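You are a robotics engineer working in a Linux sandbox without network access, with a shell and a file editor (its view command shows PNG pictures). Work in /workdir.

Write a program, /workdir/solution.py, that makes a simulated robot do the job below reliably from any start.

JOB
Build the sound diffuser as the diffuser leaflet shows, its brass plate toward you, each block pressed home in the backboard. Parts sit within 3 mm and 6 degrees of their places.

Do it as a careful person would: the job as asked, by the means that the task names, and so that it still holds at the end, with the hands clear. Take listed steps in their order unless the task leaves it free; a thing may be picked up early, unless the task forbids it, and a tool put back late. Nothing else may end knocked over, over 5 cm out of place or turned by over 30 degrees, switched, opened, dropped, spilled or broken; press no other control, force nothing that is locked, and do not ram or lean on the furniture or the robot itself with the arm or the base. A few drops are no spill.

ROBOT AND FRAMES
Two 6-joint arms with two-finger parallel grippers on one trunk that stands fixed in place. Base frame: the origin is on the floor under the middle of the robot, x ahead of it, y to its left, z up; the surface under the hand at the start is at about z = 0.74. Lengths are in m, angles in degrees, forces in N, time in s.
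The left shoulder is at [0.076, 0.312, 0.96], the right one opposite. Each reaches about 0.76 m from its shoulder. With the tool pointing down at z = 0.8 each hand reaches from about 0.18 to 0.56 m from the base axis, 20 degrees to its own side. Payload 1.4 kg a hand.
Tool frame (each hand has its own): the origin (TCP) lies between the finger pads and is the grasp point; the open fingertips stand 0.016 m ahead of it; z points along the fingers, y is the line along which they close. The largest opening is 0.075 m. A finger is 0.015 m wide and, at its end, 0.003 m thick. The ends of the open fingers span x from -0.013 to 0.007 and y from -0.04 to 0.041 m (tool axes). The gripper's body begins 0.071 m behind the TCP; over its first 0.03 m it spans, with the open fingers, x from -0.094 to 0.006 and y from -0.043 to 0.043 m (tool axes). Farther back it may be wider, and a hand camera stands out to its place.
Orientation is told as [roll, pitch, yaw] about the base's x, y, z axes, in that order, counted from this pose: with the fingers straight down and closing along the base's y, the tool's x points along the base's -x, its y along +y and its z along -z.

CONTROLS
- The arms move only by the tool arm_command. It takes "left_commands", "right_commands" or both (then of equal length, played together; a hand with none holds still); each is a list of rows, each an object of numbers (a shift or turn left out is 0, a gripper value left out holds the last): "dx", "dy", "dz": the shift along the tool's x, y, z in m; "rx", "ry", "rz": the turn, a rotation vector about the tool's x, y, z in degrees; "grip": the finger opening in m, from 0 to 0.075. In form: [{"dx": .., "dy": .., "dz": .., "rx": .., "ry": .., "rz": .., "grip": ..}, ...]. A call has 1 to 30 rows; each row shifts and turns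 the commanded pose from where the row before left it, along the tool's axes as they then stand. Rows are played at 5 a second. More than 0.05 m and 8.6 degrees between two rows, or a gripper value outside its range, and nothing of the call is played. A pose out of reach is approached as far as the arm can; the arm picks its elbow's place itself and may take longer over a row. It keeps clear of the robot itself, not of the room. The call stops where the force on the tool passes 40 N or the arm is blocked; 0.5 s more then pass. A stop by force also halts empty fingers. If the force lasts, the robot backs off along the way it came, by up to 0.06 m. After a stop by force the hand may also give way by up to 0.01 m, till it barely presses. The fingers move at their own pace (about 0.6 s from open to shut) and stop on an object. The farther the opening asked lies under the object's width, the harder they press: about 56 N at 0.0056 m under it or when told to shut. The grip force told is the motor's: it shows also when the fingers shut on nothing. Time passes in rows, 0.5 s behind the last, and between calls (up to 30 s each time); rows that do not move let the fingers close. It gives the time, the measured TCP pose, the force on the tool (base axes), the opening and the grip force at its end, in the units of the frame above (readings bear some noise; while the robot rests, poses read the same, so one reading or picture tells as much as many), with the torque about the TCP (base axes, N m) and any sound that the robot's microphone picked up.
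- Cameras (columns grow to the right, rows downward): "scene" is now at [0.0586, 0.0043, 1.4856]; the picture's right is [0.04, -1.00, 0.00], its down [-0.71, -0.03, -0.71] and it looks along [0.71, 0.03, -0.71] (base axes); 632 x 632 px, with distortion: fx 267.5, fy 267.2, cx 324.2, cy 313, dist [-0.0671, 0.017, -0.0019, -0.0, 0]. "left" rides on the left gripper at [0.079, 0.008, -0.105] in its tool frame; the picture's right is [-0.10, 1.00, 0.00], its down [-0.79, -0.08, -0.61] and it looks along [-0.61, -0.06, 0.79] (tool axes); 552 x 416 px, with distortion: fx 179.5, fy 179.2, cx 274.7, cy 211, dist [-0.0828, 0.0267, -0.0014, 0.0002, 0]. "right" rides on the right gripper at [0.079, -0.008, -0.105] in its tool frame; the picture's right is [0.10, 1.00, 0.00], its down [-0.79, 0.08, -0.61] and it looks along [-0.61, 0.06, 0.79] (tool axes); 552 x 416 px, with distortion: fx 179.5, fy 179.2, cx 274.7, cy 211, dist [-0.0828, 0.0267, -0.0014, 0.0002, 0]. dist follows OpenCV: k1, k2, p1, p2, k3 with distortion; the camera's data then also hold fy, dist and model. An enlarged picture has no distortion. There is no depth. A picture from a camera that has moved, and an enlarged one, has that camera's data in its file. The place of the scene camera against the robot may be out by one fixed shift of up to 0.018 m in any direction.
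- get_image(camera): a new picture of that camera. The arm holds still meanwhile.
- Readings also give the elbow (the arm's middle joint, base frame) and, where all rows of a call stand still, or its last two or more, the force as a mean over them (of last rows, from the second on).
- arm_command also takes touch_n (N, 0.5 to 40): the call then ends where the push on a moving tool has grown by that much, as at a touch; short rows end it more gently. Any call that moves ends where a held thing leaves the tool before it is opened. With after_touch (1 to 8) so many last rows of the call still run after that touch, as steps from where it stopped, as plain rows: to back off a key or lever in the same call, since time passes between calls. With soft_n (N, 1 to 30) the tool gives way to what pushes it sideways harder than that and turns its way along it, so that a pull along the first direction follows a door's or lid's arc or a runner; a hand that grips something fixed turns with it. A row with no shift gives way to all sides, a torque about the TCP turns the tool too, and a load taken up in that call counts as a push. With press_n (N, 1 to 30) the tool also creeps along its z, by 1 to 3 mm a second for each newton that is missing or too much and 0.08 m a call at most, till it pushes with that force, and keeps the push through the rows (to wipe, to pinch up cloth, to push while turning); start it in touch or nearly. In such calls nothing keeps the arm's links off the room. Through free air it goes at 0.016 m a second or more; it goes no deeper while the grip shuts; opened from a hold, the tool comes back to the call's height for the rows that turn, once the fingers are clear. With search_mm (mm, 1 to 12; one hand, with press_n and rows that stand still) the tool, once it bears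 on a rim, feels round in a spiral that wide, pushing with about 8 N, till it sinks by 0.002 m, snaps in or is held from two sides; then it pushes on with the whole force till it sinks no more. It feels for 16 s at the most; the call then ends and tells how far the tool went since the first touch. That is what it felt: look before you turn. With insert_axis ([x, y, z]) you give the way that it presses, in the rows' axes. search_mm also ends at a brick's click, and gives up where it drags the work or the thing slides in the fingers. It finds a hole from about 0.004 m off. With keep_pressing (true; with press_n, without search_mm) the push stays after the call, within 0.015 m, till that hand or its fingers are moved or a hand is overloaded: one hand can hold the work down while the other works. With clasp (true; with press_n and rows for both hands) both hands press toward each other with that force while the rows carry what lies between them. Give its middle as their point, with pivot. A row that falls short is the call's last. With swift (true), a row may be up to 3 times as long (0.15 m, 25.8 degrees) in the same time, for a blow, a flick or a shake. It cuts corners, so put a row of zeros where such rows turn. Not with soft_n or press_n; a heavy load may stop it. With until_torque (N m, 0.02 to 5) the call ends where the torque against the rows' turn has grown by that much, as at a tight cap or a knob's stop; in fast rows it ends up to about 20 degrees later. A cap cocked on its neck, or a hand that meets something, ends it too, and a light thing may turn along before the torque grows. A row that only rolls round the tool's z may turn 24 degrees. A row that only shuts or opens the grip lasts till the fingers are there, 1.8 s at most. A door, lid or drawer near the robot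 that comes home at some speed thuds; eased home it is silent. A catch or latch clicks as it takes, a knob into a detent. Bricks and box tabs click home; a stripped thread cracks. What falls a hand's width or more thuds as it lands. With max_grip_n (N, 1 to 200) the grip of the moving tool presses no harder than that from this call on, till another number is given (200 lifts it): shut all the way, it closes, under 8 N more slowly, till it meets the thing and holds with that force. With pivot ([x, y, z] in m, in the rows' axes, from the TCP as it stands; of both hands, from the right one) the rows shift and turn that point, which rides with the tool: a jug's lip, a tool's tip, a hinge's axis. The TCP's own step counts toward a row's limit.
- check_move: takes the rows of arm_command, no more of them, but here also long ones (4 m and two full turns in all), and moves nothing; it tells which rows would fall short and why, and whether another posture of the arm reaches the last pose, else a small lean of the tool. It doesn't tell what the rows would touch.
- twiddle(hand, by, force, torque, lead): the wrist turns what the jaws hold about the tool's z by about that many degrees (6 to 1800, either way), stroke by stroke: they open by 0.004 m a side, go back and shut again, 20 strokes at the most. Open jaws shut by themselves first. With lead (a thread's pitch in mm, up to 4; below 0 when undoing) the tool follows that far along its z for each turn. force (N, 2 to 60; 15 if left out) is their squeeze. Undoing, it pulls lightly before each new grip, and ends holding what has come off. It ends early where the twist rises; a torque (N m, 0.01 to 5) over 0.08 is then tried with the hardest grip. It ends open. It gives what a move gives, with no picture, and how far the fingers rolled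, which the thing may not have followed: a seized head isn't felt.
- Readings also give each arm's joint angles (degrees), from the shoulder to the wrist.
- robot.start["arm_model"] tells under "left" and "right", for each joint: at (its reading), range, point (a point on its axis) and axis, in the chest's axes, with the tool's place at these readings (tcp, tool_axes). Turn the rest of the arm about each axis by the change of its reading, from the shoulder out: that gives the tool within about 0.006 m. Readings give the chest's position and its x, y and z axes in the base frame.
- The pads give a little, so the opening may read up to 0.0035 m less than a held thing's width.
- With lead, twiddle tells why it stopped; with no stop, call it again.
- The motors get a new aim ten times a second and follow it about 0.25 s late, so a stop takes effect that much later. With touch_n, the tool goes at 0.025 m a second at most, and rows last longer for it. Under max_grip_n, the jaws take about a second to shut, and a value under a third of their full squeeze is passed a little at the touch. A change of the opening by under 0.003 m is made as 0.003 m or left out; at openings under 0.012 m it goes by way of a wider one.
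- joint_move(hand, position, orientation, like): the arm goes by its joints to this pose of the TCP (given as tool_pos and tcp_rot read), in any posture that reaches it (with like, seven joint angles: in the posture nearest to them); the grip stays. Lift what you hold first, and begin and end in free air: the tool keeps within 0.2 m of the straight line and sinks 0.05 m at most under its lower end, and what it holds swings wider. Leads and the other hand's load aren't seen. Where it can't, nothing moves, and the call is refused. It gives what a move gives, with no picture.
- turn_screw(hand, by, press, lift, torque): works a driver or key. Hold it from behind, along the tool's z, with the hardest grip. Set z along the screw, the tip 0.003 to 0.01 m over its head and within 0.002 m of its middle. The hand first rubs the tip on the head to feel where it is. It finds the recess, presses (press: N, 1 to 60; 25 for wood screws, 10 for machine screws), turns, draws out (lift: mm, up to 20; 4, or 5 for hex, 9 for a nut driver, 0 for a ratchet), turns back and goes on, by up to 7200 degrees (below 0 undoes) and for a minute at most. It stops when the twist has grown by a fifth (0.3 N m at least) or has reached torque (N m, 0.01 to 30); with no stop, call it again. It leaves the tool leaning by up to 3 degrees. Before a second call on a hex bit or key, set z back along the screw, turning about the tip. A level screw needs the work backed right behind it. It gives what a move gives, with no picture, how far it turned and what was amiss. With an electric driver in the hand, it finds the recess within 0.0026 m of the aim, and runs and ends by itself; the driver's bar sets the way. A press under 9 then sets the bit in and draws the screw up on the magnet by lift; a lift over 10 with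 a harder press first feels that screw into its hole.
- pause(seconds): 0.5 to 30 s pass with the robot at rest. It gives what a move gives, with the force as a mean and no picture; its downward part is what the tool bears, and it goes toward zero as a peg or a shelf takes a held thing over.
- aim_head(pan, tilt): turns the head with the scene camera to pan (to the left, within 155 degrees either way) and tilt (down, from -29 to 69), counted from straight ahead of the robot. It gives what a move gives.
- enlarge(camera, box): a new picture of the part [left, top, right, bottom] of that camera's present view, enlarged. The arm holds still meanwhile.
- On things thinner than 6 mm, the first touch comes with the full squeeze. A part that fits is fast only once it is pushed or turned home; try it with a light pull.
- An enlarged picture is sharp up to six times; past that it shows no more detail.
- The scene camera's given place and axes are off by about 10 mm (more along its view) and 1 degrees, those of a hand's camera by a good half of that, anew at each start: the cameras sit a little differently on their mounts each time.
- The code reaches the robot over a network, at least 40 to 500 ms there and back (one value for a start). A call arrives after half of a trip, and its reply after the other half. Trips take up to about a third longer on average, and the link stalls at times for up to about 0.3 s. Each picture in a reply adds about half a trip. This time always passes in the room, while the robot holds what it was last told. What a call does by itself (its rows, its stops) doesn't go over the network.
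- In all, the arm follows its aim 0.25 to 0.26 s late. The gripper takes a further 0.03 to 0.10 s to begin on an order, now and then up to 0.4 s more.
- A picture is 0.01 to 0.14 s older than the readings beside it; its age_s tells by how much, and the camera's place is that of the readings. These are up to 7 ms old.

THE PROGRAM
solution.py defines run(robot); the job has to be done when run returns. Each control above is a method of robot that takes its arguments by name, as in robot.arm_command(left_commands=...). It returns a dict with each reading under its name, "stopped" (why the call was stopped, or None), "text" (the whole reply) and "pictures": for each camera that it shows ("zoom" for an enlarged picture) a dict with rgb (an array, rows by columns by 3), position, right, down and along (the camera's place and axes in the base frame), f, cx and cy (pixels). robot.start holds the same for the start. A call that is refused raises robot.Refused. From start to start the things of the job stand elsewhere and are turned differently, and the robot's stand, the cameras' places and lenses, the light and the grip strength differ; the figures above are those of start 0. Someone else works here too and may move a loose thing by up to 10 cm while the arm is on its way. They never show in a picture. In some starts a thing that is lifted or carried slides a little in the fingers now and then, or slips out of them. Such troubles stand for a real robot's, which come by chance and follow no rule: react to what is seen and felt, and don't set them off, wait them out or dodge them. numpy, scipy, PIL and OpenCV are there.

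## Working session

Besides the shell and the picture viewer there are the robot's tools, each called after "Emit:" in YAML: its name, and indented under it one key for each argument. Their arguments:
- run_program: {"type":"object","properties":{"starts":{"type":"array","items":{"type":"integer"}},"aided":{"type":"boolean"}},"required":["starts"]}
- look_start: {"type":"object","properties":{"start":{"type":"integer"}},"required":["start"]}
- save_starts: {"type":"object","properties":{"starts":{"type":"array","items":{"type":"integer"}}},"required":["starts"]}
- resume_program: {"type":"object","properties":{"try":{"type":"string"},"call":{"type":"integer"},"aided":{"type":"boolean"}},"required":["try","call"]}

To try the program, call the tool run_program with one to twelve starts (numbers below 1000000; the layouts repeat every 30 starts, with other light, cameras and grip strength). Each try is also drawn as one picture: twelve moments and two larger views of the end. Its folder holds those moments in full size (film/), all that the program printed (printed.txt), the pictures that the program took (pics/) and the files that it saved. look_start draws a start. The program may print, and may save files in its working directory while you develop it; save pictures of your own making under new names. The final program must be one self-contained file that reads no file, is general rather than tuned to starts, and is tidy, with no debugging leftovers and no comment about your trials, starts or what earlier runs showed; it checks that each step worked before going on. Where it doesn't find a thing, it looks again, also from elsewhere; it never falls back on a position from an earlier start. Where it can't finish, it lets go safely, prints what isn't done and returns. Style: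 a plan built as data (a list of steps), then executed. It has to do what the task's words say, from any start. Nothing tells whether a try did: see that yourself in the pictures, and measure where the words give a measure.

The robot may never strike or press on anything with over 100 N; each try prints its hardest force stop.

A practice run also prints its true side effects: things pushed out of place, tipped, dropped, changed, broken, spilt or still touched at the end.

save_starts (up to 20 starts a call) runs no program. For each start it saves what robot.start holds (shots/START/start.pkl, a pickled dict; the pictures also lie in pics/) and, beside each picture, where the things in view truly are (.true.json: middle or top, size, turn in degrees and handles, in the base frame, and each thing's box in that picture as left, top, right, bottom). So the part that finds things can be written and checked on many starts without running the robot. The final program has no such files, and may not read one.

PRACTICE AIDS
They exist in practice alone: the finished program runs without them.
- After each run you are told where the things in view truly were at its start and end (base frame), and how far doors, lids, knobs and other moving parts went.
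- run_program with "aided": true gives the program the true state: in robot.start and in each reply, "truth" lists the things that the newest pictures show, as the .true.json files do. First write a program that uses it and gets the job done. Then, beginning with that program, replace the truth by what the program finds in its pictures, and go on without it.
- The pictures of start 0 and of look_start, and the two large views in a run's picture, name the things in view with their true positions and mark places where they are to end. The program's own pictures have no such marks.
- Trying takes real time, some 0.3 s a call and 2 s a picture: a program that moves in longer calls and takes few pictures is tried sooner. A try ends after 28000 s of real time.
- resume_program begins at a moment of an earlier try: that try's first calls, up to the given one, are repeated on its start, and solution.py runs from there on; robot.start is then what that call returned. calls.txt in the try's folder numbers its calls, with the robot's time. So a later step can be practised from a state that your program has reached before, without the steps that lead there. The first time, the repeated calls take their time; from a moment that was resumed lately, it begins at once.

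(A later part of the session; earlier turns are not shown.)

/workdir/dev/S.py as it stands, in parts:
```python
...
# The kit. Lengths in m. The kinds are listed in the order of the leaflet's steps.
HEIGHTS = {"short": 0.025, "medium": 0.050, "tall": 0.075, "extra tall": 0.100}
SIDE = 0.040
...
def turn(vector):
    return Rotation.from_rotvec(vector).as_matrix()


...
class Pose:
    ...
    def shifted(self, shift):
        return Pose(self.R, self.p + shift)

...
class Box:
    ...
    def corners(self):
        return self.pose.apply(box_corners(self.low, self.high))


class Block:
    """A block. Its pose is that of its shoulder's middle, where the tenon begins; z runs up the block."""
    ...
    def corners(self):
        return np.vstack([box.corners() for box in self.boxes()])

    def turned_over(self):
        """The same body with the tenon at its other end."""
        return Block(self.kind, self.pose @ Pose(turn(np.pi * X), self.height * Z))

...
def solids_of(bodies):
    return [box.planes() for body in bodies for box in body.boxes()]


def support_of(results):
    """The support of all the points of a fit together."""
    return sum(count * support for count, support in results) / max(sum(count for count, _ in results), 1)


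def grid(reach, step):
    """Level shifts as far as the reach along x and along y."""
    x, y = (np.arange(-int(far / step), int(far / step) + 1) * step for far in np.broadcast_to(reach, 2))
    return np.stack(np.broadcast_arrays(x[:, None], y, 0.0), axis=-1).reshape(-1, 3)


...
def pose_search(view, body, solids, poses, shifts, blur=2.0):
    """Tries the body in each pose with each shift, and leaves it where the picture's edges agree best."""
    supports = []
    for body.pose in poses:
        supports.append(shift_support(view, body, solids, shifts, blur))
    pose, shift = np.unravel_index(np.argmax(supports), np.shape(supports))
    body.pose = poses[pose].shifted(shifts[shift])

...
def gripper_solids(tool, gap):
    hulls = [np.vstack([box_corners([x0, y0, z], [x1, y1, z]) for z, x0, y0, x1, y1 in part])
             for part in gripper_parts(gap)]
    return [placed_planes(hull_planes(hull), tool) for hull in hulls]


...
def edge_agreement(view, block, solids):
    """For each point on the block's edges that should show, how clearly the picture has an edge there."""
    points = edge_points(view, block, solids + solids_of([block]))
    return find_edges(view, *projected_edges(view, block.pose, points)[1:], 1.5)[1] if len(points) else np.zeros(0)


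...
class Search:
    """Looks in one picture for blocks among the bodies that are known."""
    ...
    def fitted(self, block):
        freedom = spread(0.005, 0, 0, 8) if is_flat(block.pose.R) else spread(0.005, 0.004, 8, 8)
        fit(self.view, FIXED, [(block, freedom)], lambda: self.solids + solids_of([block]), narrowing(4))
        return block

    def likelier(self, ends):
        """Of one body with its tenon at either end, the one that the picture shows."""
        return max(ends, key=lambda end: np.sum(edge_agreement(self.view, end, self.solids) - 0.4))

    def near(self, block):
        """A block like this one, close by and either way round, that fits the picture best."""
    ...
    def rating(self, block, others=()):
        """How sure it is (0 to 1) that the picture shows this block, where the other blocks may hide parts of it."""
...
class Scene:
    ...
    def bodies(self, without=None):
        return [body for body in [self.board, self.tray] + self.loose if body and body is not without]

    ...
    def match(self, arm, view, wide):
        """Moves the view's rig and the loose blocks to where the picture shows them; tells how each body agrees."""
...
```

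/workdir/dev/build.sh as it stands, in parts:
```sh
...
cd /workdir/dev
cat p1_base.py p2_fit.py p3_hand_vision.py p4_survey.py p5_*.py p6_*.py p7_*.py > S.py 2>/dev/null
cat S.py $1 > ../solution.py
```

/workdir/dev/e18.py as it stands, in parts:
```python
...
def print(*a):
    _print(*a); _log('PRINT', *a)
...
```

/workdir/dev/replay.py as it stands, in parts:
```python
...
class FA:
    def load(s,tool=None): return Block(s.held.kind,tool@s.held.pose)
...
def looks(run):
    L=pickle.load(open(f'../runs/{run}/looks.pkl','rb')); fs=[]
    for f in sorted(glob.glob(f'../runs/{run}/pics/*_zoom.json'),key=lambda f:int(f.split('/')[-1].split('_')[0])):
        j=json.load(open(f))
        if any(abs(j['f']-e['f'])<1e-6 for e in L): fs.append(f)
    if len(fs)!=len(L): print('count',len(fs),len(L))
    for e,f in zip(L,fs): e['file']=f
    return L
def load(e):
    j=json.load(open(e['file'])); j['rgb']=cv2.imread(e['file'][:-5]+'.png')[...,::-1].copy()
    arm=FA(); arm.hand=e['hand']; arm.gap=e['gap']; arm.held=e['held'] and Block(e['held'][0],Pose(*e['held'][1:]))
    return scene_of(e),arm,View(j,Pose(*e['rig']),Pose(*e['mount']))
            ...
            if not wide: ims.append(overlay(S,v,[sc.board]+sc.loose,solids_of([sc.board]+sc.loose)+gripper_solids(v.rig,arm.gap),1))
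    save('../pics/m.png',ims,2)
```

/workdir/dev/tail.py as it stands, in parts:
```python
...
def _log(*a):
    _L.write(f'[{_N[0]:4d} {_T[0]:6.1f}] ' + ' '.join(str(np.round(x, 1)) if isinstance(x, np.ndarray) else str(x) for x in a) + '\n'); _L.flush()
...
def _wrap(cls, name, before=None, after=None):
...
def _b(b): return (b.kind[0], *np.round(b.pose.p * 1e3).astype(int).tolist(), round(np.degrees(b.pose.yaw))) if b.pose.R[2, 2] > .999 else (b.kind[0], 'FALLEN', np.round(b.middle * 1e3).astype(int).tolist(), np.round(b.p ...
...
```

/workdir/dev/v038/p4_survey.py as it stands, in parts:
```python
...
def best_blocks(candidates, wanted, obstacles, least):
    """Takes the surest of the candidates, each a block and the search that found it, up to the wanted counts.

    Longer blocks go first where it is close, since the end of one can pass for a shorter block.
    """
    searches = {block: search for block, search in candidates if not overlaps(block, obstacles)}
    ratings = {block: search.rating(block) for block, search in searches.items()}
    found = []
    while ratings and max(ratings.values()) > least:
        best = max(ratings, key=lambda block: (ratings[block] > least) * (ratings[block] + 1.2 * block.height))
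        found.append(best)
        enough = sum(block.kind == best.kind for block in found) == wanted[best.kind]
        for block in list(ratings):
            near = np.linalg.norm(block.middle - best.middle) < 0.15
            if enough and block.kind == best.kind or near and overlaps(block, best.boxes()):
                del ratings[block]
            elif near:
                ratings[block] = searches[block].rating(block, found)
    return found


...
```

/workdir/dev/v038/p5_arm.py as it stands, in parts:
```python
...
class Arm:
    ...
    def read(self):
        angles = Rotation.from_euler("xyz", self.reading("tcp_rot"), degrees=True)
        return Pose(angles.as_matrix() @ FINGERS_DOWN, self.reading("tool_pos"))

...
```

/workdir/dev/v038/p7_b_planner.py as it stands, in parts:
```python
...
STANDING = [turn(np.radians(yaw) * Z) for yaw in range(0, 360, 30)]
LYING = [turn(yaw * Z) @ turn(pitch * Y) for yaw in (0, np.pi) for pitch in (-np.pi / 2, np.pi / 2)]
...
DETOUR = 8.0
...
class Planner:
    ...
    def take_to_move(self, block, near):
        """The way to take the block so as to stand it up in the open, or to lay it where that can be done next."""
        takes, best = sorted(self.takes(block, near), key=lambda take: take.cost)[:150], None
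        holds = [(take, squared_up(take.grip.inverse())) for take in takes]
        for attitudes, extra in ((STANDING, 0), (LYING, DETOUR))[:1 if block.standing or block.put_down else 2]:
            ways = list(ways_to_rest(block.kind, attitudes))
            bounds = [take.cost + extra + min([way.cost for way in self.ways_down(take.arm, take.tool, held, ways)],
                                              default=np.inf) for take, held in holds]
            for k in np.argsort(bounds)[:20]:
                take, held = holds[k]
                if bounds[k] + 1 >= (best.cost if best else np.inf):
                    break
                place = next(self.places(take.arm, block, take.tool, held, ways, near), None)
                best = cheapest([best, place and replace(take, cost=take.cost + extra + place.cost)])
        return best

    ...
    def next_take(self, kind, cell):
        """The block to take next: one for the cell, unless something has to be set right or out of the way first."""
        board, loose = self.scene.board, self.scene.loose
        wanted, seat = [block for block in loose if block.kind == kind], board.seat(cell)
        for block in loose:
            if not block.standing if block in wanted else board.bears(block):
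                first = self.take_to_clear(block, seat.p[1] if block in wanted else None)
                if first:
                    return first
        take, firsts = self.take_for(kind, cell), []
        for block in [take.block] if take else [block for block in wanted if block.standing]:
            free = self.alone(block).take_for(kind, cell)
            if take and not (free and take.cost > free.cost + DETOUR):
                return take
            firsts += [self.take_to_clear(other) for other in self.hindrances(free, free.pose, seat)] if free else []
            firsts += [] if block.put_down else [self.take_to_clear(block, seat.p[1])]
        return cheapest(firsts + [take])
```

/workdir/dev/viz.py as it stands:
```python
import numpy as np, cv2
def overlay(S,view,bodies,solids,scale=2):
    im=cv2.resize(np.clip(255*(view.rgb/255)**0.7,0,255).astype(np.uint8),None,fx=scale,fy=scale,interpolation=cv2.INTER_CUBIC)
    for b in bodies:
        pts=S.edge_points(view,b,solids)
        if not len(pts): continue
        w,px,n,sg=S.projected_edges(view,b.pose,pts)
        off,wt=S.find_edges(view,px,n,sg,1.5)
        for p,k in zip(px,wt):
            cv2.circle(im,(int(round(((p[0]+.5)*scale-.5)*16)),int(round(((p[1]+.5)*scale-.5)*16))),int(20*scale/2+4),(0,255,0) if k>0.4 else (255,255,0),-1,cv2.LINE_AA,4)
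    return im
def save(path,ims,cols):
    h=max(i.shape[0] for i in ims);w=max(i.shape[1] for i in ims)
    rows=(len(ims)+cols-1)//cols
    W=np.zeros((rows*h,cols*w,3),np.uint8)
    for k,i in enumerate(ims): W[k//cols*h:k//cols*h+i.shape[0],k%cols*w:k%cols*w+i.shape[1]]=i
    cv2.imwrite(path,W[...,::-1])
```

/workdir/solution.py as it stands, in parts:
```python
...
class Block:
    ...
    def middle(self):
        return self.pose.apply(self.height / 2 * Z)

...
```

```bash
cd /workdir/dev; export OMP_NUM_THREADS=1 OPENBLAS_NUM_THREADS=1; sed -n 340,380p ../runs/038_start74/log.txt | cut -c1-330
cat > u1.py <<'EOF'
from replay import *
run='038_start74'
e=next(e for e in looks(run) if e['n'] in (293,294))
print(e['n'],e['file'],[(k,p) for k,R,p in e['loose']])
sc,arm,v=load(e)
r=sc.match(arm,v,False)
print(support_of(list(r.values())))
R=turn(np.arctan2(.05,1)*Z)@turn(np.pi/2*Y)
like=Block('extra tall',Pose(R,np.array([.615,.188,.770])-R[:,2]*.05))
s=Search(v,sc.bodies(),gripper_solids(v.rig,arm.gap),sc.reference)
ends=[Block(like.kind,like.pose),like.turned_over()]
ims=[]
for end in ends:
    pose=end.pose.shifted((like.corners()[:,2].min()-end.corners()[:,2].min())*Z)
    pose_search(v,end,s.solids,[pose],grid(0.0121,0.0015)); s.fitted(end)
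    a=edge_agreement(v,end,s.solids)
    print(end.middle*1e3,end.pose.R[:,2],len(a),a.mean(),np.sum(a-.4),s.rating(end))
    ims.append(overlay(S,v,[end]+sc.loose,s.solids+solids_of([end]),3)[150:900,600:1250])
save('../pics/m.png',ims,2)
EOF
python3 u1.py
```

```text
[ 285  430.6]   grip 0.0 0.0393 56.7 F [-1.3 -0.3  2.4]
[ 285  430.6] lower
[ 286  431.9]   move left 1 to [522.1 226.7 866.4] miss [-1.1  0.7  0.1] F [-0.6  0.4 -2. ] gap 0.0393 held off [ 11.3 171.2   4.1] rot [-0.1 -0.3  3.8] tcp-in-block [-4.7  0.  90.4]
[ 287  434.0]    !! arm_command [] stopped in row 5: the held thing left the tool; the commande
[ 287  434.0] PRINT Seat the extra tall block of row 1, column 3: the extra tall block has slipped out of the left hand
[ 287  434.0] regroup
[ 288  435.2]   grip 0.052 0.0521 0.2 F [-0.7 -0.1  0.1]
[ 289  438.3]   move left 4 to [ 300.  400. 1000.] miss [ 1.6  2.4 -2.2] F [ 0.  -1.  -1.7] gap 0.0521 
[ 292  438.3]  find_loose 3.8s [('e', 'FALLEN', [615, 188, 770], [1.0, 0.05, 0.0])]
[ 292  438.3] survey 4.1s board [518.2 -27.5 772. ] 0.9 [('e', 511, -358, 762, 7), ('e', 605, 228, 762, 1), ('e', 'FALLEN', [615, 188, 770], [1.0, 0.05, 0.0])] lacking {}
[ 292  438.3] search_by_hand
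[ 293  446.0]   move left 4 to [541.9 145.9 897. ] miss [-3.7 -9.2 -0.8] F [-2.2  1.1 -0.1] gap 0.0742 
[ 294  446.0]   look left 0.2s sup 0.80 n 171 err [-10.7   3.5   3.3] [-0.   0.  -0.2] low [] 
[ 294  446.0]  find_loose 1.3s [('e', 'FALLEN', [615, 187, 770], [-1.0, -0.05, -0.0])]
[ 294  446.0] examine 1.5s ('e', 'FALLEN', [615, 188, 770], [1.0, 0.05, 0.0])  -> [('e', 'FALLEN', [615, 187, 770], [-1.0, -0.05, -0.0])] 
[ 294  446.0] choose ('extra tall', (0, 2)) 3.8s left ('e', 'FALLEN', [615, 187, 770], [-1.0, -0.05, -0.0]) yaw 3 slant 55 z [0.82, 0.04, -0.57] tib [ 12.6   0.  105.5] open 0.055999999999999994 cost 13.4 near -0.03
[ 294  446.0] pick
[ 295  453.4]   move left 2 to [559.9 184.6 897. ] miss [-5.8  0.4 -1.5] F [2.6 0.  0. ] gap 0.0561 
[ 296  453.4]   look left 0.2s sup 0.88 n 182 err [-11.2   1.6   1.4] [0.2 0.1 0.1] low [] 
[ 297  455.8]   move left 1 to [560.9 184.8 815.4] miss [-4.  -2.  -1.1] F [0.  0.3 0.3] gap 0.0561 
[ 298  455.8]   look left 0.2s sup 0.86 n 157 err [-9.9  2.7  2.4] [-0.1  0.  -0.1] low [] 
[ 299  457.9]   move left 1 to [560.8 185.1 783.3] miss [-2.2 -0.7  0.4] F [-1.1 -0.1  0.8] gap 0.0561 
[ 300  459.4]   grip 0.0 0.0393 56.2 F [-0.3 -0.2  1.7]
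[ 300  459.4] put_down
[ 300  459.4] place_for 0.2s ('e', 358, 33, 752, 60) yaw 60 slant 35 z [-0.29, -0.5, -0.82] cost 3.5
[ 301  461.7]   move left 1 to [559.4 184.6 910.1] miss [ 3.7 -2.2  9.1] F [-0.2  0.2 -2.3] gap 0.0393 held off [113.5 127.5 134.9] rot [  0.6 -91.3   1.4] tcp-in-block [ 14.7  -0.  107. ]
[ 302  466.6]   move left 8 to [365.3  45.2 884. ] miss [-3.4  2.3 -2.3] F [ 0.7 -0.1 -0.7] gap 0.0393 held off [-119.1  -17.2    2.5] rot [ 0.4 -1.3 58.6] tcp-in-block [ 14.7  -0.  107. ]
[ 304  468.2]   move left 1 to [364.8  44.3 866.6] miss [4.7 0.1 5.5] F [0.3 0.2 0. ] gap 0.0393 held off [-108.2   20.6   -4.7] rot [-1.2 -2.2 59.2] tcp-in-block [ 13.7  -0.  104.6]
[ 305  470.1]   move left 1 to [364.8  44.3 853.6] miss [1.7 2.  1.1] F [-0.6 -0.4 -0.4] gap 0.0393 held off [-113.4  -19.2  -22.1] rot [-0.5 -1.2 59.1] tcp-in-block [ 13.7  -0.  104.6]
[ 306  471.1]   grip 0.06 0.0604 0.1 F [ 0.6 -0.3 -0.3]
[ 306  471.1] put at ('e', 358, 33, 752, 60)
[ 307  474.6]   move left 4 to [347.7  32.5 952.5] miss [-2.6  0.1 -1.1] F [ 1.3 -0.9  0. ] gap 0.0742 
[ 308  474.6]   look left 0.2s sup 0.86 n 230 err [-9.   5.1  2.7] [ 0.3 -0.1  0.3] low [] 
[ 308  474.6]  find_loose 1.4s [('e', 'FALLEN', [364, 36, 790], [0.0, -0.0, -1.0])]
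[ 308  474.6] examine 1.6s ('e', 358, 33, 752, 60)  -> [('e', 'FALLEN', [364, 36, 790], [0.0, -0.0, -1.0])] 
[ 308  474.6] choose ('extra tall', (0, 2)) 5.7s right ('e', 511, -359, 762, 7) yaw 7 slant 40 z [0.64, 0.08, -0.77] tib [-5.  0. 90.] open 0.052 cost 3.6 near None
[ 308  474.6] pick
[ 309  485.4]   move left 4 to [ 300.  400. 1000.] miss [-3.7  0.4  5. ] F [-0.8  0.2 -1.1] gap 0.0742 
[ 310  487.6]   move right 3 to [ 506.2 -359.2  909.7] miss [-1.2 -1.   2.1] F [-2.1  0.1  0.1] gap 0.0521 
[ 311  487.6]   look right 0.2s sup 0.97 n 113 err [-14.6   0.7   1.7] [-0.1 -0.1 -0.2] low [] 
[ 312  489.4]   move right 1 to [ 506.4 -358.7  887.7] miss [-2.7  0.6 -1.6] F [ 0.1 -0.3  1. ] gap 0.0521 
294 ../runs/038_start74/pics/334_zoom.json [('extra tall', array([ 0.51, -0.36,  0.76])), ('extra tall', array([0.6 , 0.23, 0.76]))]
0.8007023812416361
[615.17 186.92 770.  ] [1.   0.05 0.  ] 71 0.7701970378947989 26.283989690530717 0.6436848559990109
[614.92 186.97 770.  ] [-1.   -0.05 -0.  ] 56 0.7996508147161426 22.38044562410399 0.6553017497341541
```

View /workdir/pics/m.png

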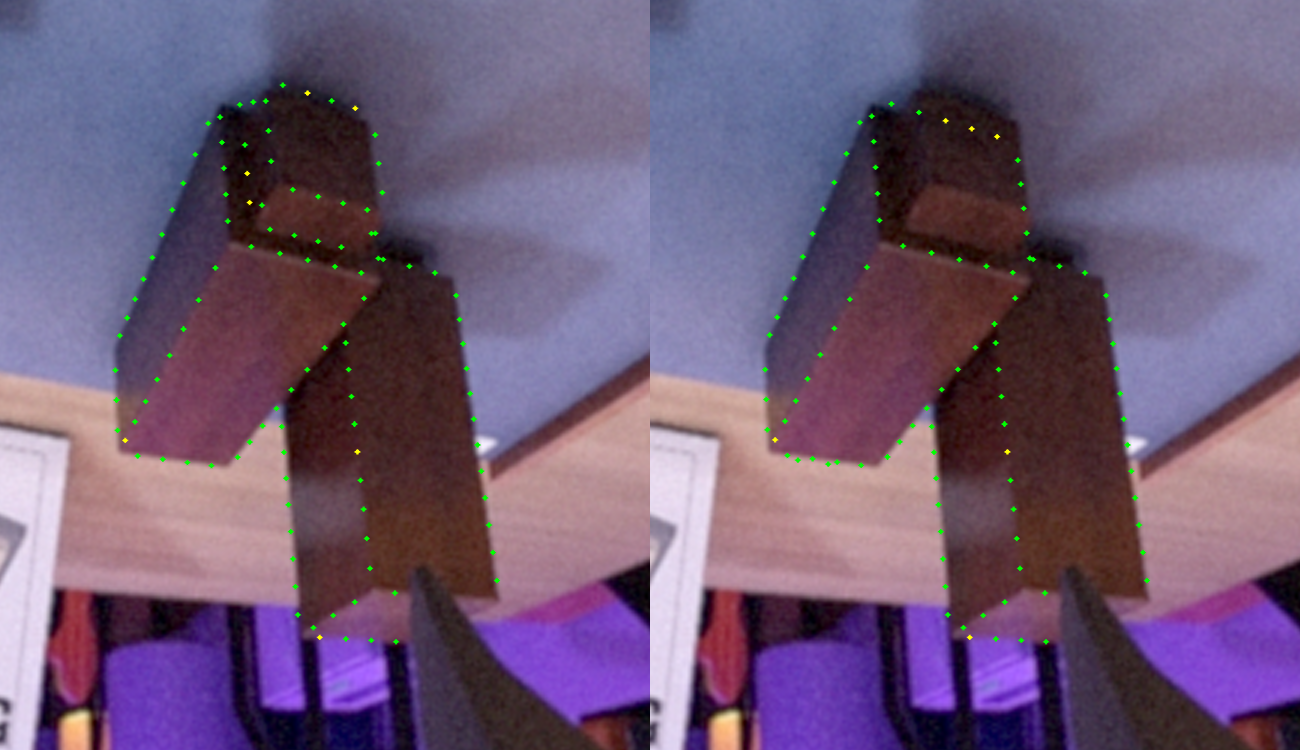

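```bash
cd /workdir/dev; export OMP_NUM_THREADS=1 OPENBLAS_NUM_THREADS=1
cat > u2.py <<'EOF'
from replay import *
import re,os
n=0
for d in sorted(glob.glob('../runs/03[0-8]_start*')):
    run=d.split('/')[-1]
    if not os.path.exists(d+'/looks.pkl') or not os.path.exists(d+'/log.txt'): continue
    ex=[l for l in open(d+'/log.txt') if '] examine' in l and 'FALLEN' in l.split('->')[1]]
    if not ex: continue
    L=looks(run)
    for l in ex:
        c=int(l[1:5]); k=next((i for i,e in enumerate(L) if e['n']==c),None)
        if k is None or k+1>=len(L) or 'file' not in L[k]: continue
        got=eval(l.split('->')[1].replace('KEPT',''))[0]
        nxt=[Block(a,Pose(R,p)) for a,R,p in L[k+1]['loose']]
        b=min(nxt,key=lambda b:np.linalg.norm(b.middle*1e3-got[2]),default=None)
        if b is None or np.linalg.norm(b.middle*1e3-got[2])>3: continue
        sc,arm,v=load(L[k])
        try: sc.match(arm,v,False)
        except Trouble: pass
        s=Search(v,sc.bodies(),gripper_solids(v.rig,arm.gap),sc.reference)
        o=s.near(b); sc_=lambda e:round(float(np.sum(edge_agreement(v,e,s.solids)-.4)),1)
        w=s.likelier([b,o]); n+=1
        print(run,c,got,'own',sc_(b),'flip',sc_(b.turned_over()),'near',sc_(o),'FLIPPED'*int(w.pose.R[:,2]@b.pose.R[:,2]<0),np.round(np.linalg.norm(w.middle-b.middle)*1e3,1))
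print(n)
EOF
python3 u2.py
```

```text
Traceback (most recent call last):
  File "/workdir/dev/u2.py", line 15, in <module>
    b=min(nxt,key=lambda b:np.linalg.norm(b.middle*1e3-got[2]),default=None)
  File "/workdir/dev/u2.py", line 15, in <lambda>
    b=min(nxt,key=lambda b:np.linalg.norm(b.middle*1e3-got[2]),default=None)
                                                       ~~~^^^
IndexError: string index out of range
```

```bash
cd /workdir/dev; export OMP_NUM_THREADS=1 OPENBLAS_NUM_THREADS=1
grep -h "] examine" ../runs/030_start28/log.txt | head -3
sed -i "s/got=eval(l.split('->')\[1\].replace('KEPT',''))\[0\]/got=eval(l.split('->')[1].replace('KEPT','')); got=got[0] if isinstance(got,list) else got/" u2.py; python3 u2.py
```

```text
[ 157  251.7] examine 2.1s ('m', 'FALLEN', [509, -215, 770], [-0.04, -1.0, -0.0]) -> ('m', 'FALLEN', [510, -215, 770], [-0.05, -1.0, -0.0]) 
[ 172  308.9] examine 2.3s ('m', 'FALLEN', [347, -152, 760], [-1.0, 0.0, 0.0]) -> ('m', 'FALLEN', [348, -152, 760], [-1.0, -0.0, 0.0]) 
[ 188  339.9] examine 2.1s ('m', 'FALLEN', [323, -138, 760], [-0.79, -0.61, -0.0]) -> ('m', 'FALLEN', [324, -136, 760], [-0.79, -0.61, -0.0]) 
030_start28 157 ('m', 'FALLEN', [510, -215, 770], [-0.05, -1.0, -0.0]) own 21.8 flip 19.5 near 21.8  0.0
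030_start28 172 ('m', 'FALLEN', [348, -152, 760], [-1.0, -0.0, 0.0]) own 16.8 flip 7.5 near 16.8  0.0
030_start28 188 ('m', 'FALLEN', [324, -136, 760], [-0.79, -0.61, -0.0]) own 19.3 flip 10.0 near 19.3  0.0
030_start34 117 ('m', 'FALLEN', [549, -165, 770], [-1.0, 0.02, -0.0]) own 14.2 flip 5.1 near 14.2  0.0
030_start36 229 ('t', 'FALLEN', [569, -247, 770], [0.81, -0.58, -0.0]) own 29.6 flip 21.3 near 29.6  0.0
030_start36 244 ('t', 'FALLEN', [359, -225, 760], [1.0, 0.01, 0.0]) own 23.0 flip 14.4 near 23.0  0.0
031_start2 92 ('m', 'FALLEN', [661, -161, 770], [-0.07, 1.0, 0.0]) own 20.2 flip 14.7 near 20.3  0.0
031_start2 140 ('t', 'FALLEN', [574, -232, 770], [-0.26, -0.96, -0.0]) own 25.1 flip 21.6 near 25.1  0.0
031_start3 138 ('t', 'FALLEN', [646, -269, 770], [1.0, -0.04, 0.0]) own 21.4 flip 14.4 near 21.4  0.0
031_start3 167 ('t', 'FALLEN', [343, -120, 760], [1.0, -0.0, 0.0]) own 22.1 flip 12.6 near 22.1  0.0
032_start41 50 ('s', 'FALLEN', [499, 198, 770], [0.94, 0.35, 0.0]) own 17.2 flip 11.2 near 17.1  0.0
032_start41 80 ('s', 'FALLEN', [365, 260, 760], [1.0, -0.01, 0.0]) own 16.4 flip 10.9 near 16.4  0.0
032_start43 69 ('s', 'FALLEN', [582, 165, 770], [1.0, 0.04, 0.0]) own 17.1 flip 7.3 near 17.1  0.0
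032_start43 84 ('s', 'FALLEN', [370, 164, 760], [1.0, -0.01, 0.0]) own 15.9 flip 10.5 near 15.9  0.0
032_start43 224 ('m', 'FALLEN', [361, 42, 760], [-1.0, 0.1, -0.0]) own 16.7 flip 7.0 near 16.7  0.0
033_start51 235 ('t', 'FALLEN', [241, -332, 760], [-1.0, 0.03, -0.0]) own 11.7 flip 8.5 near 11.7  0.0
033_start51 250 ('t', 'FALLEN', [368, -150, 760], [-1.0, 0.01, 0.0]) own 17.0 flip 5.8 near 17.1  0.0
035_start0 33 ('s', 'FALLEN', [253, 121, 760], [0.65, 0.76, 0.0]) own 15.4 flip 8.3 near 15.4  0.0
035_start0 100 ('s', 'FALLEN', [284, -161, 752], [0.0, -0.0, -1.0]) own 20.3 flip 13.8 near 20.2  0.0
035_start0 116 ('s', 'FALLEN', [355, -85, 760], [1.0, 0.01, 0.0]) own 16.7 flip 10.0 near 16.7  0.0
035_start0 165 ('m', 'FALLEN', [283, -195, 760], [1.0, 0.02, 0.0]) own 20.9 flip 12.9 near 20.9  0.0
035_start0 219 ('e', 'FALLEN', [249, 173, 760], [0.92, 0.39, 0.0]) own 30.8 flip 25.8 near 30.8  0.0
035_start13 33 ('s', 'FALLEN', [255, 13, 760], [0.46, -0.89, -0.0]) own 16.0 flip 9.7 near 16.0  0.0
035_start13 188 ('e', 'FALLEN', [291, 296, 768], [0.66, 0.74, -0.1]) own 24.6 flip 16.7 near 29.0  7.0
035_start18 32 ('s', 'FALLEN', [262, 412, 760], [1.0, -0.02, 0.0]) own 16.7 flip 11.6 near 16.7  0.0
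035_start18 117 ('s', 'FALLEN', [258, 197, 760], [0.98, -0.21, -0.0]) own 15.7 flip 9.0 near 15.7  0.0
035_start18 132 ('s', 'FALLEN', [258, 197, 760], [0.98, -0.21, -0.0]) own 15.7 flip 9.0 near 15.7  0.0
035_start18 198 ('m', 'FALLEN', [375, -44, 760], [0.62, 0.79, 0.0]) own 23.8 flip 16.5 near 23.8  0.0
035_start18 214 ('m', 'FALLEN', [350, 441, 760], [1.0, 0.0, 0.0]) own 18.3 flip 13.7 near 18.3  0.0
035_start18 267 ('e', 'FALLEN', [263, 471, 760], [0.91, -0.41, -0.0]) own -5.1 flip -7.4 near 19.5  3.1
035_start4 32 ('s', 'FALLEN', [287, 311, 752], [0.0, -0.0, -1.0]) own 18.4 flip 10.2 near 18.4  0.0
035_start4 46 ('s', 'FALLEN', [355, 444, 760], [1.0, -0.01, 0.0]) own 16.4 flip 11.2 near 16.4  0.0
035_start4 113 ('s', 'FALLEN', [258, -101, 760], [0.98, -0.21, -0.0]) own 16.2 flip 11.3 near 16.2  0.0
035_start4 163 ('m', 'FALLEN', [299, -262, 760], [0.99, -0.11, 0.0]) own 21.1 flip 12.9 near 21.1  0.0
035_start4 178 ('m', 'FALLEN', [299, -262, 760], [0.99, -0.11, 0.0]) own 19.4 flip 12.2 near 19.4  0.0
035_start4 229 ('e', 'FALLEN', [274, 462, 760], [0.71, -0.71, -0.0]) own 30.3 flip 25.7 near 30.3  0.0
036_start60 150 ('m', 'FALLEN', [525, -223, 770], [0.34, -0.94, -0.0]) own 25.5 flip 17.2 near 25.5  0.0
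036_start60 165 ('m', 'FALLEN', [345, -448, 760], [1.0, -0.01, 0.0]) own 21.6 flip 13.2 near 21.6  0.0
036_start66 154 ('m', 'FALLEN', [555, 168, 770], [0.91, 0.42, 0.0]) own 21.4 flip 14.0 near 21.3  0.0
036_start66 169 ('m', 'FALLEN', [360, 214, 760], [1.0, -0.01, 0.0]) own 21.2 flip 16.7 near 21.2  0.0
038_start72 153 ('m', 'FALLEN', [587, -183, 770], [1.0, -0.01, 0.0]) own 18.4 flip 10.7 near 18.4  0.0
038_start72 167 ('m', 'FALLEN', [368, -210, 760], [1.0, 0.0, 0.0]) own 18.7 flip 14.1 near 18.7  0.0
038_start74 294 ('e', 'FALLEN', [615, 187, 770], [-1.0, -0.05, -0.0]) own 22.5 flip 26.3 near 25.8 FLIPPED 0.1
038_start74 308 ('e', 'FALLEN', [364, 36, 790], [0.0, -0.0, -1.0]) own 24.5 flip 19.1 near 24.5  0.0
038_start76 367 ('e', 'FALLEN', [590, -200, 770], [1.0, 0.06, 0.0]) own 27.6 flip 19.8 near 27.6  0.0
038_start76 382 ('e', 'FALLEN', [347, -273, 760], [1.0, -0.0, 0.0]) own 25.1 flip 16.6 near 25.1  0.0
038_start80 179 ('m', 'FALLEN', [369, 211, 760], [-0.22, -0.98, -0.0]) own 20.4 flip 16.3 near 20.4  0.0
038_start82 201 ('t', 'FALLEN', [532, -214, 770], [-1.0, 0.03, -0.0]) own 16.9 flip 7.6 near 16.9  0.0
48
```

```bash
cd /workdir/dev; export OMP_NUM_THREADS=1 OPENBLAS_NUM_THREADS=1
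python3 - <<'EOF'
import re
def sub(f,a,b):
    s=open(f).read(); assert s.count(a)==1,(f,a,s.count(a)); open(f,'w').write(s.replace(a,b))
sub('p4_survey.py','''        found.append(best)
        enough''','''        found.append(best if best.standing else searches[best].likelier([best, searches[best].near(best)]))
        enough''')
sub('p7_b_planner.py','''        for attitudes, extra in ((STANDING, 0), (LYING, DETOUR))[:1 if block.standing or block.put_down else 2]:
''','''        detour = 4 * DETOUR if block.put_down else DETOUR
        for attitudes, extra in ((STANDING, 0), (LYING, detour))[:1 if block.standing else 2]:
''')
sub('p7_b_planner.py','''[] if block.put_down else [self.take_to_clear''','''[] if take and block.put_down else [self.take_to_clear''')
EOF
./build.sh; grep -l "next_take" *.py; cat k3.py | head -40; sed -n 1,261p p5_arm.py
```

```text
S.py
e13.py
e14.py
e15.py
e17.py
e18.py
m1.py
m7.py
p7_b_planner.py
p7_c_job.py
tail.py
from dd import *
from scipy.optimize import least_squares
h=pickle.load(open('../runs/023_start18/side.pkl','rb'))[0]
v=shot(h); tool=Pose(*h['tool']); print(tool.R, h['gap'])
g=h['gap']/2
# tips and camera cube, by eye
P=np.array([[0.0,g+.001,.017],[0.0,-g-.001,.017],[0.083,0.008,-0.112]])
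px=np.array([[497,240],[490,320],[388,497]])
if tool.R[2,1]<0: P[:2]=P[[1,0]]
f=lambda x: np.r_[(v.project(tool.nudged(x).apply(P))-px).ravel(), x/np.r_[[.01]*3,[.03]*3]]
x=least_squares(f,np.zeros(6)).x; print(x*1e3,f(x)); T=tool.nudged(x)
s=np.sign(tool.R[2,1])
sc=3; im=cv2.resize(np.clip(255*(v.rgb/255)**0.45,0,255).astype(np.uint8),None,fx=sc,fy=sc,interpolation=cv2.INTER_CUBIC)
def line(pts,c):
    q=((v.project(T.apply(np.array(pts)))+.5)*sc).astype(np.int32); cv2.polylines(im,[q],False,c,1,cv2.LINE_AA)
F=np.array([[0.017, -0.011, 0, 0.007, 0.005], [-0.025, -0.04, 0, 0.008, 0.016],[-0.043, -0.066, 0, 0.008, 0.02],
                       [-0.052, -0.096, 0, 0.008, 0.026], [-0.083, -0.096, 0, 0.008, 0.028]])
for side,c in ((s,(0,255,0)),(-s,(0,255,255))):
    for k,cc in ((2,c),(4,(255,255,0))):
        line([[r[1],side*(g-.001+r[k]),r[0]] for r in F]+[[r[3],side*(g-.001+r[k]),r[0]] for r in F[::-1]],cc)
cv2.imwrite('../pics/m.png',im[130*sc:440*sc,220*sc:530*sc,::-1])


# ---------------------------------------------------------------- the arms

JOINTS = [0, 1, 3, 4, 5, 6]
ELBOW = 2
STIFFNESS = np.array([80, 80, 80, 10, 10, 10.0])
# How far friction makes each joint trail its aim, on the way up and on the way down.
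LAG = np.radians([[0.31, 1.27, 0.82, 0.98, 0.65, 0.61], [0.31, 1.43, 1.21, 0.93, 0.55, 0.56]])
# At the shoulder and the elbow it grows with their load, by this share for each m of lever beyond the usual one.
LAG_GROWTH, USUAL_LEVERS = np.array([[0, 1.5, 2.0, 0, 0, 0], [0, 0.5, 0.33, 0, 0, 0]])
HAND_BOX = [110, 45, 440, 294]
TIP_BOX = [185, 135, 365, 271]
REST = {"dz": 0.0}
MOST_ROWS = 30
SHOULDERS_FRONT = 0.12


def leaning(position, tilt, yaw=0.0):
    """A tool pose with the fingers pointing down and, by tilt degrees, away from the robot."""
    return Pose(turn(yaw * Z) @ turn(-np.radians(tilt) * Y) @ FINGERS_DOWN, np.array(position, float))


class Kinematics:
    """An arm's joints. Each method works on many postures or poses at once."""

    def __init__(self, model, chest):
        self.rest = np.radians(model["at"])[JOINTS]
        self.limits = np.radians(model["range"])[JOINTS]
        self.points = np.array(model["point"])[JOINTS] + chest
        self.axes = np.array(model["axis"])[JOINTS]
        self.axes /= np.linalg.norm(self.axes, axis=1, keepdims=True)
        self.crosses = np.cross(np.eye(3), self.axes[:, None])
        self.tool = Pose(Rotation.from_matrix(np.array(model["tool_axes"]).T).as_matrix(), model["tcp"] + chest)

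    def forward(self, angles):
        """The tool's axes, its position and its Jacobian."""
        change = (angles - self.rest)[..., None, None]
        turns = np.eye(3) + np.sin(change) * self.crosses + (1 - np.cos(change)) * (self.crosses @ self.crosses)
        R, p = np.tile(np.eye(3), (len(angles), 1, 1)), np.zeros((len(angles), 3))
        axes, points = np.zeros((2, len(angles), len(JOINTS), 3))
        for joint, (axis, point) in enumerate(zip(self.axes, self.points)):
            axes[:, joint], points[:, joint] = R @ axis, R @ point + p
            R = R @ turns[:, joint]
            p = points[:, joint] - R @ point
        p = R @ self.tool.p + p
        return R @ self.tool.R, p, np.concatenate([np.cross(axes, p[:, None] - points), axes], 2).transpose(0, 2, 1)

    def pose(self, angles):
        R, p, _ = self.forward(angles[None])
        return Pose(R[0], p[0])

    def inverse(self, poses, seed=np.radians([15.0, 45, 70, 40, 90, 15])):
        """Joint angles for the poses, and whether they reach them."""
        wanted_R, wanted_p = np.array([pose.R for pose in poses]), np.array([pose.p for pose in poses])
        angles, scale = np.tile(seed, (len(poses), 1)), np.array([1, 1, 1, 0.2, 0.2, 0.2])
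        for _ in range(25):
            R, p, jacobian = self.forward(angles)
            miss = np.c_[wanted_p - p, turn_vector(wanted_R @ R.transpose(0, 2, 1))] * scale
            reached = np.linalg.norm(miss, axis=1) < 5e-6
            if reached.all():
                break
            slope = (jacobian * scale[:, None]).transpose(0, 2, 1)
            step = np.linalg.solve(slope @ slope.transpose(0, 2, 1) + 2e-6 * np.eye(6), slope @ miss[..., None])[..., 0]
            angles = np.clip(angles + step / np.maximum(np.abs(step).max(axis=1, keepdims=True) / 0.3, 1),
                             *self.limits.T)
        return angles, reached


class Calibration:
    """What an arm's readings are off by: an offset of each joint, and a twist against the head camera's places."""

    SPREADS = np.r_[np.radians([0.8, 0.8, 0.8, 3, 2.5, 2.5]), 0.012, 0.01, 0.003, np.radians([0.1, 0.1, 0.4])]
    NOISE = np.r_[0.002, 0.002, 0.002, np.radians([0.4, 0.4, 0.4])]

    def __init__(self, kinematics):
        self.kinematics, self.twist, self.doubt = copy.copy(kinematics), np.zeros(6), np.diag(self.SPREADS ** 2)

    def learn(self, angles, tool):
        """Takes in that the tool was seen at this pose with the joints read at these angles, unless that is absurd."""
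        slope = np.c_[self.kinematics.forward(angles[None])[2][0], np.eye(6)]
        miss = self.kinematics.pose(angles).nudged(self.twist).twist_to(tool)
        weights = np.linalg.inv(slope @ self.doubt @ slope.T + np.diag(self.NOISE ** 2))
        if miss @ weights @ miss < 80:
            gain = self.doubt @ slope.T @ weights
            self.doubt = self.doubt - gain @ slope @ self.doubt + np.diag((0.01 * self.SPREADS) ** 2)
            self.kinematics.rest = self.kinematics.rest - gain[:6] @ miss
            self.twist = self.twist + gain[6:] @ miss

    def postures(self, poses):
        return self.kinematics.inverse([pose.nudged(-self.twist) for pose in poses])


class Arm:
    """Moves one tool to true poses: it allows for the joints' friction and for what the readings are off by."""

    def __init__(self, link, hand):
        self.link, self.hand, self.side = link, hand, 1 if hand == "left" else -1
        start = link.robot.start
        self.kinematics = Kinematics(start["arm_model"][hand], np.array(start["chest position"]))
        self.calibration = Calibration(self.kinematics)
        self.angles, self.error = self.angles_at(self.read), np.zeros(6)
        self.aim, self.aim_checks = self.read, np.full(len(JOINTS), 4.0)
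        self.given_mount = self.read.inverse() @ camera_pose(start["pictures"][hand])
        self.mount = self.given_mount
        self.held = None
        self.free = True

    def reading(self, name):
        return np.array(self.link.readings[f"{self.hand}_{name}"], float)

    @property
    def read(self):
        angles = Rotation.from_euler("xyz", self.reading("tcp_rot"), degrees=True)
        return Pose(angles.as_matrix() @ FINGERS_DOWN, self.reading("tool_pos"))

    def angles_at(self, read):
        return self.kinematics.inverse([read], np.radians(self.reading("joint angles"))[JOINTS])[0][0]

    @property
    def tool(self):
        return self.calibration.kinematics.pose(self.angles).nudged(self.error)

    @property
    def gap(self):
        return float(self.reading("finger_gap"))

    @property
    def grips_block(self):
        return abs(self.gap - SIDE) < 0.005 and self.reading("finger_force") > 10

    def load(self, tool=None):
        """The held block where it is, or would be with the tool at that pose."""
        return Block(self.held.kind, (tool or self.tool) @ self.held.pose)

    def note_sighting(self, tool):
        if self.free:
            self.calibration.learn(self.angles, tool)
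        self.error = self.calibration.kinematics.pose(self.angles).twist_to(tool)

    def forget_sighting(self):
        self.error = self.calibration.twist

    def strain(self, poses):
        """How hard each pose is to reach: 0 with the elbow well bent, infinite out of reach or at the shoulders."""
        angles, reached = self.calibration.postures(poses)
        points = gripper_points(OPEN, self.side)
        reached &= [pose.p[0] + (points @ pose.R[0]).min() > SHOULDERS_FRONT for pose in poses]
        room = np.degrees(np.minimum(angles - self.kinematics.limits[:, 0], self.kinematics.limits[:, 1] - angles))
        bend = np.degrees(angles[:, ELBOW])
        return np.where(reached & (room.min(axis=1) > 6) & (bend > 36), (np.maximum(68 - bend, 0) / 16) ** 2, np.inf)

    def reaches(self, poses):
        return self.calibration.postures(poses)[1].all()

    def rows_to(self, angles, step):
        """The rows that take the aim to the pose that belongs to these joint angles."""
        twist = self.aim.twist_to(self.kinematics.pose(angles))
        count = int(max(np.linalg.norm(twist[:3]) / step, np.linalg.norm(twist[3:]) / np.radians(7.0))) + 1
        rows = []
        for _ in range(count):
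            local = np.r_[twist[:3] @ self.aim.R, np.degrees(twist[3:] @ self.aim.R)] / count
            rows.append(dict(zip(("dx", "dy", "dz", "rx", "ry", "rz"), local.tolist())))
            self.aim = self.aim.nudged(twist / count)
        return rows

    def move(self, *poses, step=0.03, rests=1, grip=None, free=True):
        """Goes through the poses in straight lines; each joint is led by its lag and by what the load bends it.

        A move in free air also shows where the motors truly aim; any other may end in touch. One without a rest
        at its end need not quite reach its pose.
        """
        if free and not self.free:
            self.forget_sighting()
        self.free = free
        angles, limits = self.angles, self.kinematics.limits.T + np.radians([[1], [-1]])
        aimed = self.kinematics.inverse([self.aim], angles)[0][0]
        postures, reached = self.calibration.kinematics.inverse([pose.nudged(-self.error) for pose in poses], angles)
        if rests and not reached[-1]:
            raise Trouble(f"the {self.hand} arm does not reach {poses[-1].p.round(3)}")
        weight = WEIGHT_PER_HEIGHT * (self.held.height + TENON / 2) if self.held else 0
        rows = []
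        for wanted, levers in zip(postures, self.kinematics.forward(postures)[2][:, 2]):
            bend = weight * levers / STIFFNESS
            lead = np.where(wanted > angles, LAG[0], -LAG[1]) * (1 + LAG_GROWTH * (np.abs(levers) - USUAL_LEVERS))
            moving = np.abs(wanted - angles) > np.radians([0.03, 0.08, 0.08, 0.08, 0.08, 0.15])
            aimed = np.clip(bend + np.where(moving, wanted + lead, angles + 0.6 * (aimed - bend - angles)), *limits)
            rows += self.rows_to(aimed, step)
            angles = wanted
        if grip is not None:
            rows[0]["grip"] = grip
        self.link.play(self, rows + [REST] * rests)
        miss = self.kinematics.pose(wanted).twist_to(self.read)
        if free and (np.linalg.norm(miss[:3]) > 0.02 or np.linalg.norm(miss[3:]) > np.radians(7)):
            if not self.aim_checks.any():
                self.aim = self.kinematics.pose(aimed + self.angles - wanted)
            self.aim_checks = np.zeros(len(JOINTS))
            raise Trouble(f"the {self.hand} hand ended far from where it was sent")
        if free and rests:
            self.aim_checks = np.minimum(self.aim_checks + moving, 10)
            trusted = np.radians(0.4 + 2 / np.maximum(self.aim_checks, 1) ** 2)
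            miss = np.clip(self.angles - wanted, -trusted, trusted)
            self.aim = self.kinematics.pose(aimed + moving * miss / (self.aim_checks + 0.2))

    def push(self, point, *forces, step=0.015, rests=1):
        """Bears on what it touches at the point with each force in turn, by aiming the soft joints beyond it."""
        self.free = False
        jacobian = self.kinematics.forward(self.angles[None])[2][0]
        rows = []
        for force in forces:
            bend = jacobian.T @ np.r_[force, np.cross(point - self.tool.p, force)] / STIFFNESS
            lead = LAG.mean(axis=0) * np.tanh(bend / np.radians(0.3)) + (LAG[0] - LAG[1]) / 2
            rows += self.rows_to(self.angles + bend + lead, step)
        self.link.play(self, rows + [REST] * rests, may_stall=True)

    def relax(self):
        self.push(self.tool.p, np.zeros(3), step=0.03, rests=0)

    def set_grip(self, gap):
        self.link.play(self, [{"grip": gap}])

    def view(self, box=HAND_BOX):
        picture = self.link.picture(self.hand, box)
        self.angles = self.angles_at(camera_pose(picture) @ self.given_mount.inverse())
        return View(picture, self.tool, self.mount)


class Link:
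    """The robot with its two arms, its newest readings, and whether it has heard a block snap home."""

    def __init__(self, robot):
        self.robot, self.readings, self.snapped = robot, robot.start, False
        self.arms = [Arm(self, "left"), Arm(self, "right")]

    def call(self, control, **arguments):
        try:
            reply = getattr(self.robot, control)(**arguments)
        except self.robot.Refused as refusal:
            raise Trouble(f"the robot refused {control}: {refusal}") from refusal
        self.snapped |= "snap" in reply["text"]
        return reply

    def picture(self, camera, box):
        return self.call("enlarge", camera=camera, box=box)["pictures"]["zoom"]

    def play(self, arm, rows, may_stall=False):
        """Plays the rows. After a stop both arms aim at about where they are; after a pose out of reach, this one."""
        for first in range(0, len(rows), MOST_ROWS):
            self.readings = self.call("arm_command", **{arm.hand + "_commands": rows[first:first + MOST_ROWS]})
            arm.angles = arm.angles_at(arm.read)
            halt = self.readings["stopped"] or "out of reach" in self.readings["text"] and "sent out of reach"
            if halt:
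                for each in self.arms if self.readings["stopped"] else [arm]:
                    each.aim = each.read
                arm.aim_checks = np.zeros(len(JOINTS))
            if arm.held and not arm.grips_block:
                raise Trouble(f"the {arm.held.name} has slipped out of the {arm.hand} hand")
            if halt and may_stall:
                return
            if halt:
                raise Trouble(f"the {arm.hand} arm was {halt.split(';')[0]}")
```

```bash
cd /workdir/dev; cat x1.py; echo ------; cat x3.py; echo ------; cat build.sh; cat stat.py
```

```text
_RNG = [None]; _DROP = {}
_play = Link.play
def _play2(link, arm, rows, may_stall=False):
    if _RNG[0] is None: _RNG[0] = np.random.default_rng(int(abs(link.robot.start['left_tool_pos'][0]) * 1e4) + 7); _DROP['left'] = 4
    if arm.held and _DROP.get('at') is not None:
        if _DROP['at'] < len(rows):
            rows = [dict(r) for r in rows[:_DROP['at'] + 1]] + [{'dz': 0.0}]; rows[-2]['grip'] = 0.055; _DROP['at'] = None; _DROP['left'] -= 1
            _log('INJECT drop'); link.readings = link.call('arm_command', **{arm.hand + '_commands': rows}); arm.angles = arm.angles_at(arm.read)
            for each in [arm]: each.aim = each.aim0
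            for r in rows: arm.aim = arm.aim @ Pose(turn(np.radians([r.get(k, 0) for k in ('rx', 'ry', 'rz')])), np.array([r.get(k, 0) for k in ('dx', 'dy', 'dz')]))
            if link.readings['stopped']:
                for each in link.arms: each.aim = each.read
                arm.aim_checks = np.zeros(6)
            raise Trouble('injected drop')
        _DROP['at'] -= len(rows)
    _play(link, arm, rows, may_stall)
Link.play = _play2
_wrap(Arm, 'move', before=lambda arm, *a, **k: setattr(arm, 'aim0', arm.aim))
def _arm_drop(r, dt, job, take):
    _DROP['at'] = int(_RNG[0].integers(2, 13)) if _DROP['left'] > 0 and _RNG[0].random() < 0.33 else None
_wrap(Job, 'pick', after=_arm_drop)
_wrap(Scene, 'look', before=lambda *a, **k: _DROP.__setitem__('at', None))
_wrap(Scene, 'check_load', before=lambda *a, **k: _DROP.__setitem__('at', None))
------

_as = assembly
def assembly(job):
    steps = _as(job); out = []
    rng = np.random.default_rng(int(abs(job.link.robot.start['left_tool_pos'][0]) * 1e4) + 7)
    def throw(step):
        arm = job.fetch(*step.arguments)
        for _ in range(200):
            goal = leaning([rng.uniform(0.2, 0.25), rng.uniform(-0.05, 0.45) * arm.side, 0.80], rng.uniform(-25, 10), rng.uniform(-1, 1))
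            pts = goal.apply(np.vstack([gripper_points(SIDE, arm.side), block_points(arm.held)]))
            goal = goal.shifted((TABLE_Z + 0.03 - pts[:, 2].min()) * Z)
            pts = goal.apply(np.vstack([gripper_points(SIDE, arm.side), block_points(arm.held)]))
            if np.isfinite(arm.strain([goal])[0]) and Relief([ROBOT_BODY], CLEAR).lift(pts) < 0: break
        job.travel(arm, goal); _log('INJECT drop at', goal.p * 1e3)
        job.release(arm, 0.06); job.regroup()
    def hold(step):
        arm = job.fetch(*step.arguments); _log('INJECT regroup with block'); job.regroup()
    for k in (0, 1, 3, 6, 11):
        out += [Step('throw', hold if k == 1 else throw, (steps[k],)), steps[k]]
    return out + [steps[-2]]
------
#!/bin/sh
cd /workdir/dev
cat p1_base.py p2_fit.py p3_hand_vision.py p4_survey.py p5_*.py p6_*.py p7_*.py > S.py 2>/dev/null
cat S.py $1 > ../solution.py
import sys,re,glob,numpy as np
for f in sorted(glob.glob(f'/workdir/runs/{sys.argv[1]}_start*/log.txt')):
    L=open(f).read().split('\n'); looks=[];pushes=[]; mode=None
    for l in L:
        w=l[14:].strip()
        if w=='lower': mode='l'; looks.append(0)
        elif w=='press': mode='p'; pushes.append(0)
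        elif w in('pick','regroup','put_down'): mode=None
        elif mode=='l' and w.startswith('look'): looks[-1]+=1
        elif mode=='p' and w.startswith('push 4'): pushes[-1]+=1
    sup=[float(x) for x in re.findall(r'look \w+ \S+ sup (\S+) n [1-9]',"\n".join(L))]
    chk=[float(l.split()[-1]) for l in L if '  check (' in l and l.split()[-1]!='None' and int(l.split()[-2])>=10]
    print(f.split('/')[-2],'looks',looks,'push>1',sum(p>1 for p in pushes),'minsup',min(sup),'minchk',min(chk or [9]),'LOAD',sum('LOAD' in l for l in L),'stops',sum('!!' in l and 'snap' not in l for l in L))
```

```bash
cd /workdir/dev; cat > x5.py <<'EOF'

_FLIPPED = set(); _THROWN = set()
def _flip(r, dt, scene, arm, block):
    for b in scene.loose:
        if b.examined and abs(b.pose.R[2, 2]) < .1 and b.kind not in _FLIPPED and np.linalg.norm(b.middle - block.middle) < .03 and b.middle[0] < .43:
            _FLIPPED.add(b.kind); b.pose = b.turned_over().pose; _log('INJECT flip', _b(b))
_wrap(Scene, 'examine', after=_flip)
def _arm_drop2(r, dt, job, take):
    k = take.block.kind
    _DROP['at'] = 5 if k not in _THROWN else None; _THROWN.add(k)
_wrap(Job, 'pick', after=_arm_drop2)
_as = assembly
def assembly(job):
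    steps = _as(job)
    return [steps[k] for k in (0, 4, 7, 11, 12)] + [steps[-2]]
EOF
sed -i 's/ and b.middle\[0\] < .43//' x5.py
cat tail.py x1.py x5.py > e19.py; ./build.sh e19.py; python3 -c "import ast;ast.parse(open('../solution.py').read())"
```

```text
(no output)
```

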